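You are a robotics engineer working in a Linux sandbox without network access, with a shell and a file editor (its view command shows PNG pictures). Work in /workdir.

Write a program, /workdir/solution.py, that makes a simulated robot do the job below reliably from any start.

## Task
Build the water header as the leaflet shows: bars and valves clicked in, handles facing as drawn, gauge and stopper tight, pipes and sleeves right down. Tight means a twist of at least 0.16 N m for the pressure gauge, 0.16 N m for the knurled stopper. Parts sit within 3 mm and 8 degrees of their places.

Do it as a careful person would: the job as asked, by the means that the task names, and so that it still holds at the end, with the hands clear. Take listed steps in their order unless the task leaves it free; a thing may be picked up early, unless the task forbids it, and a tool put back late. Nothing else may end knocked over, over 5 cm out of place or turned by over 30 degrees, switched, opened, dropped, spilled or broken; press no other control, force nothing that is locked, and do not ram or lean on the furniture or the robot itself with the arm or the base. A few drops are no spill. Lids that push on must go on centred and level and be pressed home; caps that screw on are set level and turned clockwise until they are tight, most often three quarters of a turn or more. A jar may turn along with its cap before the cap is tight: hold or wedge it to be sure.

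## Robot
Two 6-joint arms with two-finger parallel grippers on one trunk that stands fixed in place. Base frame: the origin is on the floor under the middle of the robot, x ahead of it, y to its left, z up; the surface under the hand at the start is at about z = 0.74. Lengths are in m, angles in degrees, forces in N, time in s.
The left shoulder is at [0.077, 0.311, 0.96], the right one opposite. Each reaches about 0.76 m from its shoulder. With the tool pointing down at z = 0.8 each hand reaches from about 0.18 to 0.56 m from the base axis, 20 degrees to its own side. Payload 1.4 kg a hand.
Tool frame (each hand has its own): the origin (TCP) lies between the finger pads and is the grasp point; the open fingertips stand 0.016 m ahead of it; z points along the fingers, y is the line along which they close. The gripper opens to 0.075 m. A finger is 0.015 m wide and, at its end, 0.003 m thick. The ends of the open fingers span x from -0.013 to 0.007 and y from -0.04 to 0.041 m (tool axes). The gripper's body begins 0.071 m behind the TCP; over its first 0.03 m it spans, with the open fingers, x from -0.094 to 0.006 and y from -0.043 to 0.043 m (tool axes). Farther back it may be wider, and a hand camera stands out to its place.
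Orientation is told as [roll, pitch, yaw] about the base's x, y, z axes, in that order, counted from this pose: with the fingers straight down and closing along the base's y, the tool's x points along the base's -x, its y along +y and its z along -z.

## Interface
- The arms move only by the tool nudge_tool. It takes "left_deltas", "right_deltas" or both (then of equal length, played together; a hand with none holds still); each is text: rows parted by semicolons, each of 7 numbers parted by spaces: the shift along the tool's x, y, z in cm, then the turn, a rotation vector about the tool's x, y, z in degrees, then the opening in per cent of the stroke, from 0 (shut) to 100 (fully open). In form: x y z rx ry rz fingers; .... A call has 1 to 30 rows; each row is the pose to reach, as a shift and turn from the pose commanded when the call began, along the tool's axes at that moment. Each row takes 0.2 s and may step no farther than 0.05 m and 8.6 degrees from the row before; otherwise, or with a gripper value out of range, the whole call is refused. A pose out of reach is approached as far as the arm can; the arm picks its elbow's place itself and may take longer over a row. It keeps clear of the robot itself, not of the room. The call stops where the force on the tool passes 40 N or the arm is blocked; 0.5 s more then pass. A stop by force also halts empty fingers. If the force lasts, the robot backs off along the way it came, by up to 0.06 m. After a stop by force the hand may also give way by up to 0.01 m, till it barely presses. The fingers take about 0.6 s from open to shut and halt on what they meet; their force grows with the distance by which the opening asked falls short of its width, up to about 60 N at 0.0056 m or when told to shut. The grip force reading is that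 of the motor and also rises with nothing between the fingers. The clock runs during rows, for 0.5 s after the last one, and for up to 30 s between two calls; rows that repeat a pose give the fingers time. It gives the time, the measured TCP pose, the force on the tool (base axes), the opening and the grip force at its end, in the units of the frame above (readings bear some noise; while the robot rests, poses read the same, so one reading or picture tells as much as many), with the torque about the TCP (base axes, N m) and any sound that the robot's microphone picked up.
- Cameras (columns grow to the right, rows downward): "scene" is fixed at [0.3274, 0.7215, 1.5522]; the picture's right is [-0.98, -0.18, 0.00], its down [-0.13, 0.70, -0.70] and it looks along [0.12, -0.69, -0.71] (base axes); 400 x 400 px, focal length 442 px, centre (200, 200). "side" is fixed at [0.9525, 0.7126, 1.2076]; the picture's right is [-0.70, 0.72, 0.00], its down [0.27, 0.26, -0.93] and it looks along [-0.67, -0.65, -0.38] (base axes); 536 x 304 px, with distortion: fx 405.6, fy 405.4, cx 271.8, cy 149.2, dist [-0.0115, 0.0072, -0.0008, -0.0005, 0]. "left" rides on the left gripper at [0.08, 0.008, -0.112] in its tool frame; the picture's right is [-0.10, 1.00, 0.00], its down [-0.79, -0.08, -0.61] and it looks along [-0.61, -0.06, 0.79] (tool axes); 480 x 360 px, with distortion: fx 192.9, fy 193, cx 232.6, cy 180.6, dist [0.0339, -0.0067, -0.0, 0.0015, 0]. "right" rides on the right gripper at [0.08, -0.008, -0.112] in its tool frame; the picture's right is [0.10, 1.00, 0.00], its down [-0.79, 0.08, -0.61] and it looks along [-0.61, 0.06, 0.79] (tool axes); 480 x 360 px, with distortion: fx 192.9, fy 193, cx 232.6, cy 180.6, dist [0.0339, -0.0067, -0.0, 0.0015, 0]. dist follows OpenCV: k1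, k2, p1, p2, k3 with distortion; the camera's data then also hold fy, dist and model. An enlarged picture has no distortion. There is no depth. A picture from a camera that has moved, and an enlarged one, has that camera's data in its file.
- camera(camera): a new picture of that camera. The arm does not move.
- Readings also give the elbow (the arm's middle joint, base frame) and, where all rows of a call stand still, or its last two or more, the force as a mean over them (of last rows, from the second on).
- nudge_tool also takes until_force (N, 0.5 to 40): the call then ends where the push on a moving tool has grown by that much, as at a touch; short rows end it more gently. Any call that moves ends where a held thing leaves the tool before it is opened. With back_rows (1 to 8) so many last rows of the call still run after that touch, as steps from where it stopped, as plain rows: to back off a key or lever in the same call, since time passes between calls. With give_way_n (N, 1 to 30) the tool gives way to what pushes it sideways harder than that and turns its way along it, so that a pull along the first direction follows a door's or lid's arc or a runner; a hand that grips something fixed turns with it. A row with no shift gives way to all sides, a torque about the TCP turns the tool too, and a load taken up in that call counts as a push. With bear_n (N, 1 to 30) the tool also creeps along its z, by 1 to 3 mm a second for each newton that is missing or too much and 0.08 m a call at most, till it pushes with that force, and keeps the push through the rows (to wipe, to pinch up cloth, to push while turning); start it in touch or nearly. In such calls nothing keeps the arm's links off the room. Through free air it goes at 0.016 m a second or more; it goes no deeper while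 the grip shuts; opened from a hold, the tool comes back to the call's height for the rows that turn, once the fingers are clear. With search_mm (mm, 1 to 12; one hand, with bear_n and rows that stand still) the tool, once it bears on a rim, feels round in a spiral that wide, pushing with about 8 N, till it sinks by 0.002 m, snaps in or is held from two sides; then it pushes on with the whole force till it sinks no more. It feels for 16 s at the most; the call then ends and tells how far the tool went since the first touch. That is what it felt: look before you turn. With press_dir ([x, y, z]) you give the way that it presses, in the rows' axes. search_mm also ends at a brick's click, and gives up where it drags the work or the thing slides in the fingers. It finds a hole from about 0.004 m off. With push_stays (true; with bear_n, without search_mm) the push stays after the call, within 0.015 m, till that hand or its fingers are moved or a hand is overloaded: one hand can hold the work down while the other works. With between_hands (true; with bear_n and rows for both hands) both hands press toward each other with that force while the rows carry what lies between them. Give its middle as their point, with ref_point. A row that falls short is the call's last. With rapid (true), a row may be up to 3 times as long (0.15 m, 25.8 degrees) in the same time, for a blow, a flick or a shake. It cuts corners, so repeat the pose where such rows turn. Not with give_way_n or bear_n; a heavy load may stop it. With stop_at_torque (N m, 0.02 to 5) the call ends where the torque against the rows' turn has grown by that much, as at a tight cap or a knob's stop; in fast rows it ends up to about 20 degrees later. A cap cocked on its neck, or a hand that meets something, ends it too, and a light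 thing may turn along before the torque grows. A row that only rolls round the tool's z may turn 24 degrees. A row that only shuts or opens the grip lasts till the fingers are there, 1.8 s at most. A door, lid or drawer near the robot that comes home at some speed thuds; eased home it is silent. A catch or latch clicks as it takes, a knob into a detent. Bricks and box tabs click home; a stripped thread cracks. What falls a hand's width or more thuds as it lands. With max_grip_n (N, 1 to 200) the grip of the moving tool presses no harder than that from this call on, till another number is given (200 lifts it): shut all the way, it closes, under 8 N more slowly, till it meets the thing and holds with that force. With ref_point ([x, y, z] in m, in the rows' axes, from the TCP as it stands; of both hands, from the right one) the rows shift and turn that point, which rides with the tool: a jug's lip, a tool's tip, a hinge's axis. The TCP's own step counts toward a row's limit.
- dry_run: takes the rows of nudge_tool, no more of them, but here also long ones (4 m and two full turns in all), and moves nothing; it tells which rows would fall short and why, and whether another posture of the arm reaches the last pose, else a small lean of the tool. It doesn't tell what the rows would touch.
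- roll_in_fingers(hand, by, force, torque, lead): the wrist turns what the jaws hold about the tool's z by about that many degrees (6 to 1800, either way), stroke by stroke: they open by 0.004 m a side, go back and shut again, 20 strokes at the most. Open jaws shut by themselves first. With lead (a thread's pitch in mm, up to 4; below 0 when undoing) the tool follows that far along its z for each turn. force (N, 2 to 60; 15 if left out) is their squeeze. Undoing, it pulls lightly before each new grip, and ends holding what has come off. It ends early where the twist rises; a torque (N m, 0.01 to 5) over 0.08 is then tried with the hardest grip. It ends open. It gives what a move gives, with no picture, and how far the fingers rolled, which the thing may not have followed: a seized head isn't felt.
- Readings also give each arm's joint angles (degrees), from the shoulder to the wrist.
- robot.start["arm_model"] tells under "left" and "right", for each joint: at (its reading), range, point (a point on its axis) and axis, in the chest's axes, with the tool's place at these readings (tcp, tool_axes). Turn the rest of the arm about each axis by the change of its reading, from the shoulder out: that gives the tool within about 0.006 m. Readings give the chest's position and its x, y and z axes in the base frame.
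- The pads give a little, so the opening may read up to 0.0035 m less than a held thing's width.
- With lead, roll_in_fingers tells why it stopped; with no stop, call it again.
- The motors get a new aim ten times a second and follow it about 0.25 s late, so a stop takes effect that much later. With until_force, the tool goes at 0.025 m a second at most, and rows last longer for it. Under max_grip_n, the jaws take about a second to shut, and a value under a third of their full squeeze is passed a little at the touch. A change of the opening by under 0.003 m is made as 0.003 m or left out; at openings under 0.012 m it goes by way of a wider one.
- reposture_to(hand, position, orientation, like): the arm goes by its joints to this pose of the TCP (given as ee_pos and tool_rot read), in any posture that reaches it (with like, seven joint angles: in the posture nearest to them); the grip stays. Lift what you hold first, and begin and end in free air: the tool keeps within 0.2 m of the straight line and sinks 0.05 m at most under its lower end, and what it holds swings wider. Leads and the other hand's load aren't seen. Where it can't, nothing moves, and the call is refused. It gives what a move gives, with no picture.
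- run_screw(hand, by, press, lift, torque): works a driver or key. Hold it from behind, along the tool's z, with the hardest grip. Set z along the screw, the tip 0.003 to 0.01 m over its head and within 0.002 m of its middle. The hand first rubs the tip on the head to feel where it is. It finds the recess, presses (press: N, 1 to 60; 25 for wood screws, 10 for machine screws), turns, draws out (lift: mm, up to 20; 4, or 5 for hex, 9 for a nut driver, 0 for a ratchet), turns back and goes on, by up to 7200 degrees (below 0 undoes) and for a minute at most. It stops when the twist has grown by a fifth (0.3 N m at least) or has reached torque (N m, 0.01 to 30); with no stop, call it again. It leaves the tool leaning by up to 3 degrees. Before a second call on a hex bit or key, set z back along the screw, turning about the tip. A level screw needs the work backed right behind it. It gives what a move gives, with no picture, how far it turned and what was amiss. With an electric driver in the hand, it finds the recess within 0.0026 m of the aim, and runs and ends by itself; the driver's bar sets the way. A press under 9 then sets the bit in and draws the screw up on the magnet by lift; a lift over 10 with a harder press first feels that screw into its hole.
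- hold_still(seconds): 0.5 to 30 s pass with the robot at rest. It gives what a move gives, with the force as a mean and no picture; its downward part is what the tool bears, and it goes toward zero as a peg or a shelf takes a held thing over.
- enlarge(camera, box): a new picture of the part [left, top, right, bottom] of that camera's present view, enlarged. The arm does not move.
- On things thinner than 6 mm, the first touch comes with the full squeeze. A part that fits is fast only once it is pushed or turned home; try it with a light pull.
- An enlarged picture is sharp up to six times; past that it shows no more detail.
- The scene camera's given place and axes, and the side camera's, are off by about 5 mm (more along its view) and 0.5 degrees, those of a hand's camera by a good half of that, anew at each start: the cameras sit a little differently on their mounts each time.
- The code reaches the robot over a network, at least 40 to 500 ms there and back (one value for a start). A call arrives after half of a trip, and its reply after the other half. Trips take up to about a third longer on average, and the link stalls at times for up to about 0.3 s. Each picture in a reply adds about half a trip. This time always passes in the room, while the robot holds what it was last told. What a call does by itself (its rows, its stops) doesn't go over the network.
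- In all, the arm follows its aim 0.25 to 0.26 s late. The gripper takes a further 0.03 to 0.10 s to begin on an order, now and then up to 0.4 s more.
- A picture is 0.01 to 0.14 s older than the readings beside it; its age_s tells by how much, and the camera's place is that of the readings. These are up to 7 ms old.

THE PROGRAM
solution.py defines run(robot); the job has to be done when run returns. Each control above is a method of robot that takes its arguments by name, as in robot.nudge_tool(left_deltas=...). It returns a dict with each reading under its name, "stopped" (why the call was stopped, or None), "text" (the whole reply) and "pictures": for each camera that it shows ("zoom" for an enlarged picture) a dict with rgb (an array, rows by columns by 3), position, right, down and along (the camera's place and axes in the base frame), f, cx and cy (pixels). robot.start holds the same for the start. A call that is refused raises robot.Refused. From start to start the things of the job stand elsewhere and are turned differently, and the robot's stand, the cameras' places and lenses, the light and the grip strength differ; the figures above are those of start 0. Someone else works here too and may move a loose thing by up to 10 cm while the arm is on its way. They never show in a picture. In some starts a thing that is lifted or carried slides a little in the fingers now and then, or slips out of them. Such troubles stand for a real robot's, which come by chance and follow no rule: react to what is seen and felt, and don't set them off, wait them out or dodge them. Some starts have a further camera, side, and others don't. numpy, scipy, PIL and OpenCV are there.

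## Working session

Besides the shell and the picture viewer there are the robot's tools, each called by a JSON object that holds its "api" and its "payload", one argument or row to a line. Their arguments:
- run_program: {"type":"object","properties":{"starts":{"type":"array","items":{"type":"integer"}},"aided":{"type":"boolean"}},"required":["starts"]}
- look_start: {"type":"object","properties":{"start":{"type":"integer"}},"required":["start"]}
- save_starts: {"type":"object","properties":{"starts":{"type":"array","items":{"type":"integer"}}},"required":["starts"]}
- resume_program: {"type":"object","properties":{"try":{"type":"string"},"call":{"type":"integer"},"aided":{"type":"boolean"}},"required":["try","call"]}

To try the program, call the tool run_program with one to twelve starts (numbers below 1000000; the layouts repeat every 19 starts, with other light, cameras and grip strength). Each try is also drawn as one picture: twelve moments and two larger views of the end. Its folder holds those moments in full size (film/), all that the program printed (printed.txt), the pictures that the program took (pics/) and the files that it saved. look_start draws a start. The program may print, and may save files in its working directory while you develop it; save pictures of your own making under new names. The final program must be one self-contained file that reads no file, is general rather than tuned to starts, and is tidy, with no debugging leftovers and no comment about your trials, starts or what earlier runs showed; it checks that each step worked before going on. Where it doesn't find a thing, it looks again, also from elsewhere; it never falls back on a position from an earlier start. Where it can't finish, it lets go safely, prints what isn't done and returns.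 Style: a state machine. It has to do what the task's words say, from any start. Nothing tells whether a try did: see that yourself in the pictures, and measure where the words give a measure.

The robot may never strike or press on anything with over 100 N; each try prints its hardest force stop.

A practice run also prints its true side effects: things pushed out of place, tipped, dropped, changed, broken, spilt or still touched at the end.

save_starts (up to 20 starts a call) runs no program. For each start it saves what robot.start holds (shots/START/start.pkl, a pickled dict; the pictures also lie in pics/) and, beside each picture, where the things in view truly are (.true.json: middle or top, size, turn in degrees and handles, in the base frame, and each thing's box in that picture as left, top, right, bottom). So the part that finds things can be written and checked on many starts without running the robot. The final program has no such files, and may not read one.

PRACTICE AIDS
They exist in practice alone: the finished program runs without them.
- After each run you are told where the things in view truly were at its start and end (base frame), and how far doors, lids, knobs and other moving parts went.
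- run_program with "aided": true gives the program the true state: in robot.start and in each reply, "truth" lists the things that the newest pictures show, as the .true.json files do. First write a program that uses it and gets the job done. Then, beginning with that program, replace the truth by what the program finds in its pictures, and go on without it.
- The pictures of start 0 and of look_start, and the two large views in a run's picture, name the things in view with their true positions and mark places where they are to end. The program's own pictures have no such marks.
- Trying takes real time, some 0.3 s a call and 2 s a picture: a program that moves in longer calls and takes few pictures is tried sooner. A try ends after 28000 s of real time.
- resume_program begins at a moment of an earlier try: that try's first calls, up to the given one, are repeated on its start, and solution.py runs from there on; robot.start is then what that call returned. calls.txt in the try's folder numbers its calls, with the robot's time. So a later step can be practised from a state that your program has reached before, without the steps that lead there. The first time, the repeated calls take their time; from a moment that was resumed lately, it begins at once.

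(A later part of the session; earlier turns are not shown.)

```bash
cd /workdir && ls && wc -l src/*.py && ls runs | tail -20
```

```text
L
M
P
Q
S
T
TR
bak
build.py
data
debug.py
dev.py
ed.py
exp
pics
runs
shots
solution.py
src
start0
tmp
## 02:00 29 Dec: tint BEFORE mount fit (was a bug); lane(); clicks count; right_up; doubted queue; robust find_board/tray
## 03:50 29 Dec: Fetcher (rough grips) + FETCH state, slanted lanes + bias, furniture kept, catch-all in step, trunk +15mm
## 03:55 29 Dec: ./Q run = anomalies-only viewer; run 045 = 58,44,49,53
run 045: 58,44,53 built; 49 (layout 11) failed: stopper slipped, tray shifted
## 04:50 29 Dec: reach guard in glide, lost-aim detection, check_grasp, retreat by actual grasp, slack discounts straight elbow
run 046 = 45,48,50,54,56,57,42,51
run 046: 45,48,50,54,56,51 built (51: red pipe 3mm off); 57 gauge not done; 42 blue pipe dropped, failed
   127 src/00_head.py
   269 src/10_solids.py
    80 src/15_shapes.py
   323 src/20_arm.py
    40 src/25_colours.py
   304 src/30_vision.py
   207 src/35_finder.py
    73 src/40_plan.py
   392 src/42_kinds.py
   279 src/45_cell.py
   157 src/50_chart.py
   409 src/60_skills.py
   252 src/70_job.py
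  2912 total
043_start40
043_start41
043_start43
043_start93
044_start39
044_start46
044_start52
044_start62
045_start44
045_start49
045_start53
045_start58
046_start42
046_start45
046_start48
046_start50
046_start51
046_start54
046_start56
046_start57
```

```bash
cd /workdir && cat src/00_head.py src/15_shapes.py src/20_arm.py
```

```text
"""Builds the water header of the leaflet with two arms and their hand cameras.

Every thing on the bench has a simple solid model. The models are fitted to the
edges in the pictures, which tells where the parts, the board and the hands
truly are. A state machine then takes the parts through the leaflet's steps.
"""
from contextlib import contextmanager, suppress
from copy import copy
from dataclasses import dataclass, replace
from enum import Enum
from functools import cached_property
from itertools import chain, combinations, product, zip_longest

import numpy as np
import cv2
from scipy.spatial import ConvexHull
from scipy.spatial.transform import Rotation

MM = 0.001
DEG = np.pi / 180
HANDS = ("left", "right")
X, Y, Z = np.eye(3)
BENCH_Z = 0.74
RNG = np.random.default_rng(0)


# ---------------------------------------------------------------- poses

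def norm(v):
    return np.sqrt((np.asarray(v) ** 2).sum(-1))


def unit(v):
    return np.asarray(v) / np.maximum(norm(v), 1e-12)[..., None]


def turn(vector):
    """Rotation matrices of rotation vectors."""
    angle = norm(vector)[..., None, None]
    skew = np.cross(np.eye(3), unit(vector)[..., None, :])
    return np.eye(3) + np.sin(angle) * skew + (1 - np.cos(angle)) * skew @ skew


def turn_vector(matrix):
    return Rotation.from_matrix(matrix.reshape(-1, 3, 3)).as_rotvec().reshape(matrix.shape[:-1])


def transposed(matrix):
    return np.swapaxes(matrix, -1, -2)


def turn_onto(a, b):
    """The shortest rotation that takes direction a to direction b."""
    axis = np.cross(a, b)
    return turn(unit(axis) * np.arctan2(norm(axis), (a * b).sum(-1))[..., None])


def angle_between(a, b):
    return np.arctan2(norm(np.cross(a, b)), (a * b).sum(-1))


def wrap(angle):
    return (angle + np.pi) % (2 * np.pi) - np.pi


def pose(place=(0, 0, 0), axes=np.eye(3)):
    place, axes = np.asarray(place, float), np.asarray(axes)
    out = np.zeros(np.broadcast_shapes(place.shape[:-1], axes.shape[:-2]) + (4, 4))
    out[..., :3, :3], out[..., :3, 3], out[..., 3, 3] = axes, place, 1
    return out


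def spun(angle):
    return pose(axes=turn(np.multiply.outer(angle, Z)))


def inverse(frame):
    return np.linalg.inv(frame)


def carry(frame, points):
    """Points given in a frame, told in that frame's parent."""
    points = np.asarray(points, float)
    if points.ndim == 1:
        return frame[..., :3, :3] @ points + frame[..., :3, 3]
    return points @ transposed(frame[..., :3, :3]) + frame[..., None, :3, 3]


def shifted(frame, shift):
    return pose(shift) @ frame


def twist_about(twist, centre):
    """The motion that turns by twist[3:] about a centre and shifts by twist[:3]."""
    axes = turn(twist[..., 3:])
    return pose(centre + twist[..., :3] - (axes @ centre[..., None])[..., 0], axes)


def turned(frame, vector, centre):
    vector = np.asarray(vector, float)
    return twist_about(np.concatenate([0 * vector, vector], -1), centre) @ frame


def difference(new, old):
    """Shift and turn from one pose to another, in base axes."""
    return np.concatenate([(new - old)[..., :3, 3], turn_vector(new[..., :3, :3] @ transposed(old[..., :3, :3]))], -1)


def blend(a, b, share):
    step = difference(b, a) * np.asarray(share)[..., None]
    return pose(a[:3, 3] + step[..., :3], turn(step[..., 3:]) @ a[:3, :3])


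def twist_pose(twist):
    return pose(twist[..., :3], turn(twist[..., 3:]))


def doubt(across, up, lean, spin):
    """Covariance of a pose from its spreads in mm and degrees."""
    return np.diag(np.r_[np.array([across, across, up]) * MM, np.array([lean, lean, spin]) * DEG] ** 2)


def turned_doubt(cov, axes):
    both = np.kron(np.eye(2), axes)
    return both @ cov @ both.T


# ---------------------------------------------------------------- the things of the job (mm)

BAR_HALF = {BLUE: 110, RED: 85}
BAR_ROW = {BLUE: -40.5, RED: 51.3}
BAR_SEAT = {BLUE: 22, RED: 42}
HOLE_DEPTH = 12 * MM


def board_shape():
    solids = [box(WOOD, (-95, 94.6), (-149.9, 149.9), (0, 11.4))]
    solids += [rod(STEEL, 3.7, (11.4, 13.6), at=(x, y, 0), crisp=0.5) for x in (-83, 83) for y in (-138, 138)]
    for colour, half in BAR_HALF.items():
        x, seat = BAR_ROW[colour], BAR_SEAT[colour]
        for side, wall in ((1, 4), (-1, 18.2)):
            ys = (side * (half - 17), side * (half + 5))
            solids.append(box(colour, (x - 18.9, x + 18.9), ys, (11.4, seat - 0.5)))
            solids += [box(colour, (x + s * 15.3, x + s * 18.8), ys, (seat - 0.5, seat + 18.5)) for s in (-1, 1)]
            solids.append(box(colour, (x - 15.3, x + 15.3), (side * (half + 1), ys[1]), (seat - 0.5, seat + wall)))
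    return Shape(solids)


def port_places(colour):
    return np.arange(BAR_HALF[colour] - 25, 50 - BAR_HALF[colour], -50)


def bar_shape(colour):
    half = BAR_HALF[colour]
    return Shape([box(BRASS, (-13.2, 13.2), (0.7 - half, half - 0.7), (-13.1, 13.3)),
                  rod(BRASS, 9.1, (half, half + 10), Y), rod(colour, 11.4, (half + 10, half + 25), Y),
                  box(colour, (-14.3, 14.3), (-25, 25), (-8, 8), 0.5),
                  nut(STEEL, 22.1, (14.3, 28), 30 - half), nut(SHADE, 11.7, (28, 28.1), 30 - half)]
                 + [rod(BRASS, 12.05, (14.3, 27.8), at=(0, y, 0), bore=8.1) for y in port_places(colour)])


def valve_shape(colour):
    return Shape([rod(COPPER, 7.88, (0, 13.1)), nut(BRASS, 21.6, (13.1, 19.3)),
                  rod(BRASS, 12, (19.3, 42.8), crisp=0.6), rod(BRASS, 11.45, (42.8, 47.2)),
                  rod(BRASS, 5.6, (47.2, 65)), rod(BRASS, 4.5, (65, 67.2), crisp=0.5),
                  rod(STEEL, 4, (-18.8, -10), X, (0, 0, 31.7), crisp=0.5),
                  box(colour, (-23, -18.8), (-13.6, 13.6), (26.9, 36.5))])


BOARD = board_shape()
BARS = {colour: bar_shape(colour) for colour in (RED, BLUE)}
VALVES = {colour: valve_shape(colour) for colour in (RED, BLUE)}
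PIPES = {colour: Shape([rod(colour, 7.9, (0, 79.7), bore=5.9)]) for colour in (RED, BLUE)}
SLEEVE = Shape([rod(COPPER, 9.55, (0, 15.7), bore=8.7)])
STOPPER = Shape([rod(BRASS, 6.4, (0.4, 10.2)), rod(BRASS, 9.8, (10.2, 15.1)), rod(BRASS, 14.6, (15.1, 29.5))])
GAUGE = Shape([rod(BRASS, 6.4, (-0.8, 10.1)), rod(BRASS, 8.7, (10.1, 21), crisp=0.3), rod(DARK, 23.55, (21, 41.7)),
               rod(PALE, 21.4, (41.7, 41.9))])
PARTS_TRAY = Shape([box(WOOD, (-100, 110), (-125, 125), (0, 15.7))]
                   + [rod(SHADE, 8.55, (15.7, 15.8), at=(0, y, 0)) for y in range(-100, 101, 50)]
                   + [rod(SHADE, 7.25, (15.7, 15.8), at=(75, y, 0)) for y in (-50, 50)])
PIPE_TRAY = Shape([box(WOOD, (-105, 105), (-125, 125), (0, 15.7))])
FULL_PIPE_TRAY = Shape(PIPE_TRAY.solids + [rod(RED if y < 0 else BLUE, 7.9, (15.7, 95.7), at=(75, y, 0))
                                           for y in range(-100, 101, 50)])
LEAFLET = Shape([block(PAPER, [(x, y, z) for x, z in ((2, 5), (152, 264), (152, 5)) for y in (-210, 210)])])
UNKNOWN = Shape([box(ANY, (-35, 35), (-35, 35), (-15, 45), 0)])
BENCH_TOP = Shape([box(BENCH, (0, 1100), (-700, 800), (-40, 0), 0)])
RACK = Shape([box(BLUE, (-70, 450), (-900, -580), (-200, 700), 0)])
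BOARD_SPAN = np.array([[-0.11, -0.163], [0.11, 0.163]])
BENCH_SPAN = np.array([[-0.33, -0.58], [0.36, 0.58]])


def finger_shape(side):
    """One finger, with its pad in the plane y = 0 of the tool frame."""
    levels = ((15.7, 5.4, -6.5, 0, 2.8), (-8, 4.7, -25.8, 0.3, 7.4), (-39, 6.3, -57.4, 3.3, 18.4),
              (-54, 6.5, -94, 3.3, 23), (-68, 6.5, -94, 3.3, 23))
    return Shape([block(DARK, [(x, side * y, z) for z, front, back, inner, outer in levels[i:i + 2]
                               for x in (front, back) for y in (inner, outer)], float(i < 2)) for i in range(4)])


FINGERS = {side: finger_shape(side) for side in (-1, 1)}
PALM = Shape([box(DARK, (-94, 7), (-43, 43), (-86, -58), 0), rod(DARK, 31, (-195, -86), at=(-44, 0, 0), crisp=0)])
CAMERA_BOX = Shape([box(DARK, (-15, 98), (-20, 20), (-137, -119), 0)])
WRIST_MOTOR = Shape([rod(DARK, 34, (-98, 0), X, crisp=0), box(DARK, (-70, 35), (-35, 35), (-105, -25), 0)])
LINKS = [Shape([rod(PALE, 42, (-30, length + 30), crisp=0)]) for length in (264, 252)]
TRUNK = Shape([box(DARK, (-165, 165), (-420, 420), (775, 912), 0), rod(DARK, 55, (900, 1600), crisp=0)])


# ---------------------------------------------------------------- arms

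SHOULDER = {"left": np.array([0.06, 0.3, 0.96]), "right": np.array([0.06, -0.3, 0.96])}
LENGTHS, OUTSET, BEND = np.array([0.264, 0.25224, 0.074]), 0.02, np.arctan2(0.06, 0.245)
WRIST_TO_TCP = np.array([0.044, 0, 0.1663])
LOWEST, HIGHEST = np.array([[-148, -88, 22, -88, -88, -118], [148, 118, 175, 88, 88, 118]]) * DEG
DRAG = np.array([0.42, 1.4, 0.8, 0.9, 0.78, 0.72]) * DEG
STICKING = np.array([0.45, 2.5, 1.6, 1.35, 1.0, 1.0]) * DEG
TAP_GAIN = np.array([1.0, 1.0, 0.8, 1.4, 2.3, 2.3])
TAP_SCATTER = np.array([0.12, 0.2, 0.4, 0.14, 0.09, 0.12]) * DEG
STIFFNESS = np.array([80.0, 80, 80, 10, 10, 10])
DOWN = np.diag([-1.0, 1, -1])
STROKE = 0.075
CAMERA = {"left": pose([0.08, 0.0078, -0.1115], turn([-0.49637, -0.54774, 1.60173])),
          "right": pose([0.08, -0.0078, -0.1106], turn([-0.53366, -0.48375, 1.41556]))}


def link_slopes(q):
    return np.cumsum(q[..., 1:4], -1) - [0, BEND, 0]


def link_frames(hand, q):
    """Frames of the upper arm, the forearm, the wrist and the tool for joint angles q."""
    swing, slopes = turn(q[..., :1] * Z), link_slopes(q)
    upper, fore, wrist = (swing @ turn(slopes[..., i, None] * Y) for i in range(3))
    shoulder = SHOULDER[hand] + OUTSET * swing[..., 0]
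    elbow = shoulder + LENGTHS[0] * upper[..., 2]
    centre = elbow + LENGTHS[1] * fore[..., 2] + LENGTHS[2] * wrist[..., 2]
    tool = wrist @ turn(q[..., 4:5] * X) @ turn(q[..., 5:] * Z)
    return pose(shoulder, upper), pose(elbow, fore), pose(centre, wrist), pose(centre + tool @ WRIST_TO_TCP, tool)


def tool_frame(hand, q):
    return link_frames(hand, q)[3]


def joint_angles(hand, frames):
    """Joint angles for tool frames; a frame out of reach gets a straight elbow, which is past its limit."""
    axes = frames[..., :3, :3]
    centre = frames[..., :3, 3] - axes @ WRIST_TO_TCP - SHOULDER[hand]
    swing = np.arctan2(centre[..., 1], centre[..., 0])
    axes = turn(-swing[..., None] * Z) @ axes
    pitch = np.arctan2(axes[..., 0, 2], axes[..., 2, 2]) % (2 * np.pi)
    out = norm(centre[..., :2]) - OUTSET - LENGTHS[2] * np.sin(pitch)
    up = centre[..., 2] - LENGTHS[2] * np.cos(pitch)
    upper, fore = LENGTHS[:2]
    elbow = np.arccos(np.clip((out ** 2 + up ** 2 - upper ** 2 - fore ** 2) / (2 * upper * fore), -1, 1))
    lift = np.arctan2(out, up) - np.arctan2(fore * np.sin(elbow), upper + fore * np.cos(elbow))
    return np.stack([swing, lift, elbow + BEND, pitch - lift - elbow - BEND,
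                     np.arcsin(np.clip(-axes[..., 1, 2], -1, 1)), np.arctan2(axes[..., 1, 0], axes[..., 1, 1])], -1)


def slack(q):
    """How far the joints are from their nearest limit; a nearly straight elbow counts for less, as it adds little reach."""
    worth = np.where(np.arange(6) == 2, np.clip(q / (56 * DEG), 0.3, 1), 1)
    return np.minimum((q - LOWEST) * worth, HIGHEST - q).min(-1)


def leaning(place, azimuth, tilt):
    """A tool frame whose fingers lean from straight down by tilt, towards an azimuth."""
    return pose(place, turn(np.multiply.outer(azimuth, Z)) @ turn(np.multiply.outer(-tilt, Y)) @ DOWN)


class Calibration:
    """A Kalman filter for how the true hand differs from the motors' readings.

    Its state: a twist of the arm's base; the joints' offsets, slopes and play; the links' sag;
    a twist at the tool, and a second one there that fades as the arm moves on.
    """

    SPREAD = np.r_[np.array([11, 11, 2]) * MM, np.array([0.3, 0.3, 1]) * DEG, [2 * DEG] * 6, [0.5 * DEG] * 9, [0.03 * DEG] * 6,
                   [1.5 * MM] * 3, [0.3 * DEG] * 3, [1.4 * MM] * 3, [0.3 * DEG] * 3]
    MIDDLE = np.array([0, 30, 80, 30, 0, 0]) * DEG

    def __init__(self, hand):
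        self.hand, self.state, self.cov = hand, 0 * self.SPREAD, np.diag(self.SPREAD ** 2)
        self.state[21], self.flank = 0.07 * DEG, np.zeros(6)
        tips = self.slope(self.MIDDLE + [0, 0, 0, 40 * DEG, 0, 0], np.zeros(3))[:3]
        self.cov -= self.cov @ tips.T @ np.linalg.solve(tips @ self.cov @ tips.T + (7 * MM) ** 2 * np.eye(3), tips @ self.cov)

    def errors(self, q, state):
        out = state[..., 6:12] + state[..., 12:18] * (q - self.MIDDLE) - state[..., 21:27] * self.flank
        out[..., 1:4] += state[..., 18:21] * (np.sin(link_slopes(q)) - 0.5)
        return out

    def ends(self, state):
        return twist_about(state[..., :6], SHOULDER[self.hand]), twist_pose(state[..., 27:33] + state[..., 33:])

    def frame(self, q, state=None):
        state = self.state if state is None else state
        base, tool = self.ends(state)
        return base @ tool_frame(self.hand, q + self.errors(q, state)) @ tool

    def joints(self, frames):
        """The readings at which the hand truly is at these frames."""
        base, tool = self.ends(self.state)
        true = joint_angles(self.hand, inverse(base) @ frames @ inverse(tool))
        q = true - self.errors(true - self.state[6:12], self.state)
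        q[..., 2] = np.where(true[..., 2] < BEND + 6 * DEG, 0, q[..., 2])
        return q

    def slope(self, q, point=PALM.middle):
        """How the hand's turn and a point on it change with the state."""
        moved = self.frame(q, self.state + 1e-5 * np.eye(len(self.state)))
        out = difference(moved, self.frame(q)).T / 1e-5
        out[:3] += np.cross(out[3:].T, self.frame(q)[:3, :3] @ point).T
        return out

    def doubt(self, q):
        slope = self.slope(q)
        return slope @ self.cov @ slope.T

    def advance(self, step):
        """Follows a step of the joints."""
        self.flank = np.clip(self.flank + step / (0.08 * DEG), -1, 1)
        keep = np.r_[np.ones(33), [np.exp(-abs(step).max() / (25 * DEG))] * 6]
        self.state = self.state * keep
        self.cov = self.cov * np.outer(keep, keep) + np.diag((1 - keep ** 2) * self.SPREAD ** 2)

    def loosen(self, share):
        self.cov = self.cov + np.diag(np.r_[np.zeros(33), share * self.SPREAD[33:]] ** 2)

    def forget(self, share):
        self.cov = self.cov + np.diag((share * self.SPREAD) ** 2)

    def learn(self, q, twist, cov):
        """Takes in a fit that moved the palm by a twist and left this covariance."""
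        before = self.doubt(q)
        gain = self.cov @ self.slope(q).T @ np.linalg.inv(before)
        self.state = self.state + gain @ twist
        self.cov = self.cov - 0.97 * gain @ (before - cov) @ gain.T


def probe_points():
    """Rows of point and radius that stand for the palm, and for the links in their own frames."""
    palm = PALM.solids[0].skin(11 * MM)
    motor = [(-0.044, 0, z, 0.036) for z in (-0.105, -0.135, -0.165)]
    bracket = [(x, 0, -0.122, 0.014) for x in (0, 0.02, 0.04, 0.06)] + [(0.085, 0, -0.123, 0.024)]
    links = [[(0, 0, z, 0.045) for z in np.linspace(0.1, 0.26, 3)], [(0, 0, z, 0.045) for z in np.linspace(0, 0.25, 6)],
             [(-0.04, 0, 0, 0.04), (-0.07, 0, 0, 0.04), (-0.04, 0, -0.05, 0.04)]]
    return [np.array(rows) for rows in links] + [np.vstack([np.c_[palm, [4 * MM] * len(palm)], motor, bracket])]


def finger_points():
    tip, rest = (np.vstack([s.skin(step * MM) for s in solids])
                 for solids, step in ((FINGERS[1].solids[:1], 5), (FINGERS[1].solids[1:], 10)))
    points = np.vstack([tip, rest])
    return np.c_[points, np.clip(-0.05 * points[:, 2], 0, 3 * MM)]


PROBES, FINGER_PROBES = probe_points(), finger_points()


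def hand_probes(opening):
    """Rows of point and radius that stand for a hand with its fingers at an opening."""
    return np.vstack([PROBES[3]] + [(FINGER_PROBES + [0, opening / 2, 0, 0]) * [1, side, 1, 1] for side in (-1, 1)])


class Arm:
    """One arm: its readings, the pose last commanded, and where its hand truly is."""

    def __init__(self, hand, reply):
        self.hand, self.model, self.camera, self.tint = hand, Calibration(hand), CAMERA[hand], np.zeros(3)
        self.palm = Body("palm", PALM, pose(), doubt(1, 1, 1, 1))
        self.fingers = [Body("finger", FINGERS[side], pose(), holder=self.palm) for side in (-1, 1)]
        self.limbs = [Body("limb", shape, pose()) for shape in LINKS + [WRIST_MOTOR, CAMERA_BOX]]
        self.held, self.grasp, self.weight, self.q, self.lens = None, None, 0.0, None, None
        self.lag, self.sticking, self.way = np.array([-DRAG, DRAG]), np.array([STICKING] * 2), np.zeros(6)
        self.read(reply)
        self.sent, self.astray, self.opening = self.reading, True, self.width

    @property
    def frame(self):
        return self.palm.frame

    @property
    def eye(self):
        return carry(self.frame, self.camera[:3, 3])

    @property
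    def bodies(self):
        return [self.palm] + self.fingers + self.limbs

    def read(self, reply):
        """Takes the joint angles that agree best with the rounded readings of the joints and of the tool."""
        self.angles, place, euler, self.width, self.force, self.torque = (
            np.array(reply[self.hand + "_" + name])
            for name in ("joint angles", "ee_pos", "tool_rot", "gripper_width", "ft_force", "torque"))
        side = -1 if self.hand == "left" else 1
        q = (np.delete(self.angles, 2) - [0, 0, 0, 0, 90, 0]) * [side, 1, 1, 1, side, side] * DEG
        told = pose(place, Rotation.from_euler("xyz", euler, degrees=True).as_matrix() @ DOWN)
        frame, weights = tool_frame(self.hand, q), np.array([9, 9, 9, 1, 1, 1])
        slope = difference(tool_frame(self.hand, q + 1e-5 * np.eye(6)), frame) / 1e-5 * weights
        self.take(q + np.linalg.solve(slope @ slope.T + np.eye(6), slope @ (difference(told, frame) * weights)))

    def take(self, q):
        if self.q is not None:
            self.model.advance(q - self.q)
        self.reading, self.q = tool_frame(self.hand, q), q
        self.arrange(self.model.frame(q))

    def arrange(self, frame):
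        """Puts the hand at a frame, with all that rides on it."""
        self.palm.frame = frame
        gap = self.width + (2 * MM if self.held else 0)
        for side, finger in zip((-1, 1), self.fingers):
            finger.frame = frame @ pose(side * gap / 2 * Y)
        for limb, place in zip(self.limbs, link_frames(self.hand, joint_angles(self.hand, frame))):
            limb.frame = place
        if self.held:
            self.held.put(frame @ inverse(self.grasp))

    def ghosts(self, frame):
        """Bodies that stand for the arm with its hand at a frame."""
        places = link_frames(self.hand, joint_angles(self.hand, frame)) + (frame,)
        return [Body("limb", body.shape, place) for body, place in zip(self.limbs + [self.palm], places)]

    def hold(self, part):
        self.held, part.holder, self.grasp = part, self.palm, inverse(part.frame) @ self.frame

    def let_go(self):
        if self.held:
            self.held.holder = None
        self.held, self.weight = None, 0.0

    def probes(self, frames, opening, load=None):
        """Points and radii that stand for the arm at these tool frames, with a load given in tool axes."""
        hand = np.vstack([hand_probes(opening)] + ([] if load is None else [np.c_[load, 0 * load[:, 0]]]))
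        groups = zip(link_frames(self.hand, joint_angles(self.hand, frames))[:3] + (frames,), PROBES[:3] + [hand])
        points, radii = zip(*((carry(frame, rows[:, :3]), rows[:, 3]) for frame, rows in groups))
        return np.concatenate(points, -2), np.concatenate(radii)

    def load(self):
        return carry(inverse(self.grasp), self.held.shape.skin(8 * MM)) if self.held else None

    def levers(self, q, point):
        """How far a point, given in tool axes, moves for each joint's turn."""
        q = q[..., None, :]
        return (carry(self.model.frame(q + 1e-5 * np.eye(6)), point) - carry(self.model.frame(q), point)) / 1e-5

    def strain(self, q, force, point):
        """How far the soft joints' aims must lie beyond them for the hand to push with a force at a point."""
        return self.levers(q, point) @ force / STIFFNESS

    def droop(self, q):
        """The strain that bears the load's weight."""
        if not self.held:
            return 0 * q
        return self.strain(q, self.weight * Z, carry(inverse(self.grasp), self.held.shape.centroid))

    def aims(self, path):
        """Joint aims that make the dragging joints follow a path of readings; a joint that starts gets a kick."""
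        way, out, last = np.zeros(6), [], self.q
        for i, q in enumerate(path):
            moving = abs(q - last) > 0.06 * DEG
            starting = moving & (np.sign(q - last) != way) & (abs(path[i:i + 4] - last).max(0) > DEG) & (i + 2 < len(path))
            way, last = np.where(moving, np.sign(q - last), way), np.where(moving, q, last)
            out.append(q + self.lag.mean(0) + way * np.where(starting, STICKING, (self.lag[1] - self.lag[0]) / 2))
        self.way = way
        return np.array(out) + self.droop(path)

    def learn_lag(self, aim, start):
        """After a free move: keeps how far each joint that moved has stayed behind its aim, unless that aim is lost."""
        lag = aim - self.q - self.droop(self.q)
        if abs(lag).max() > 4.5 * DEG:
            self.astray = True
            return
        for joint in np.nonzero((self.q - start) * self.way > 0.25 * DEG)[0]:
            way, drag = self.way[joint], DRAG[joint]
            side = int(way > 0)
            seen = np.clip(lag[joint], (way - 0.8) * drag, (way + 0.8) * drag)
            self.lag[side, joint] += 0.4 * (seen - self.lag[side, joint])

    def rest(self):
        """The aims that leave each joint midway between the two ends of its friction."""
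        return self.q + self.lag.mean(0) + self.droop(self.q)

    def miss(self, spot, target, sinking):
        """How far a frame that rides on the tool is off a target, and what each joint does about it.

        With sinking, both hold for the moment when the shoulder alone has lowered it to the target's level.
        """
        q = self.q.copy()
        for _ in range(3 if sinking else 1):
            frame = self.model.frame(q) @ spot
            slope = difference(self.model.frame(q + 1e-5 * np.eye(6)) @ spot, frame) / 1e-5
            error = difference(target, frame)
            q[1] += error[2] / slope[1, 2]
        if sinking:
            slope = slope - np.outer(slope[:, 2] / slope[1, 2], slope[1])
        return error, slope, q[1] - self.q[1]

    def correction(self, error, slope, joints):
        """The steps of those few joints that best undo an error, given how roughly each one steps."""
        best, least = None, np.inf
        for count in range(1, len(joints) + 1):
            for chosen in map(list, combinations(joints, count)):
                some = slope[chosen]
                step = np.linalg.solve(some @ some.T + 1e-5 * np.eye(count), some @ error)
                step /= max(1, abs(step).max() / (1.3 * DEG))
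                cost = norm(error - step @ some) ** 2 + 0.12 * ((TAP_SCATTER[chosen] * norm(some)) ** 2).sum()
                if cost < least:
                    best, least = step @ np.eye(6)[chosen], cost
        return best

    def rows(self, poses):
        """The text of rows for commanded poses."""
        steps = inverse(self.sent) @ poses
        numbers = np.c_[100 * steps[:, :3, 3], turn_vector(steps[:, :3, :3]) / DEG,
                        np.full(len(steps), np.clip(100 * self.opening / STROKE, 0, 100))]
        return ";".join(" ".join("%.3f" % n for n in row) for row in numbers)

    def paced(self, poses):
        """The same poses, with more put between wherever a step is too long for a row."""
        out, last = [], self.sent
        for frame in poses:
            step = difference(frame, last)
            count = int(max(norm(step[:3]) / 0.048, norm(step[3:]) / (8.2 * DEG))) + 1
            out.extend(blend(last, frame, np.arange(1, count + 1) / count))
            last = frame
        return np.array(out)
```

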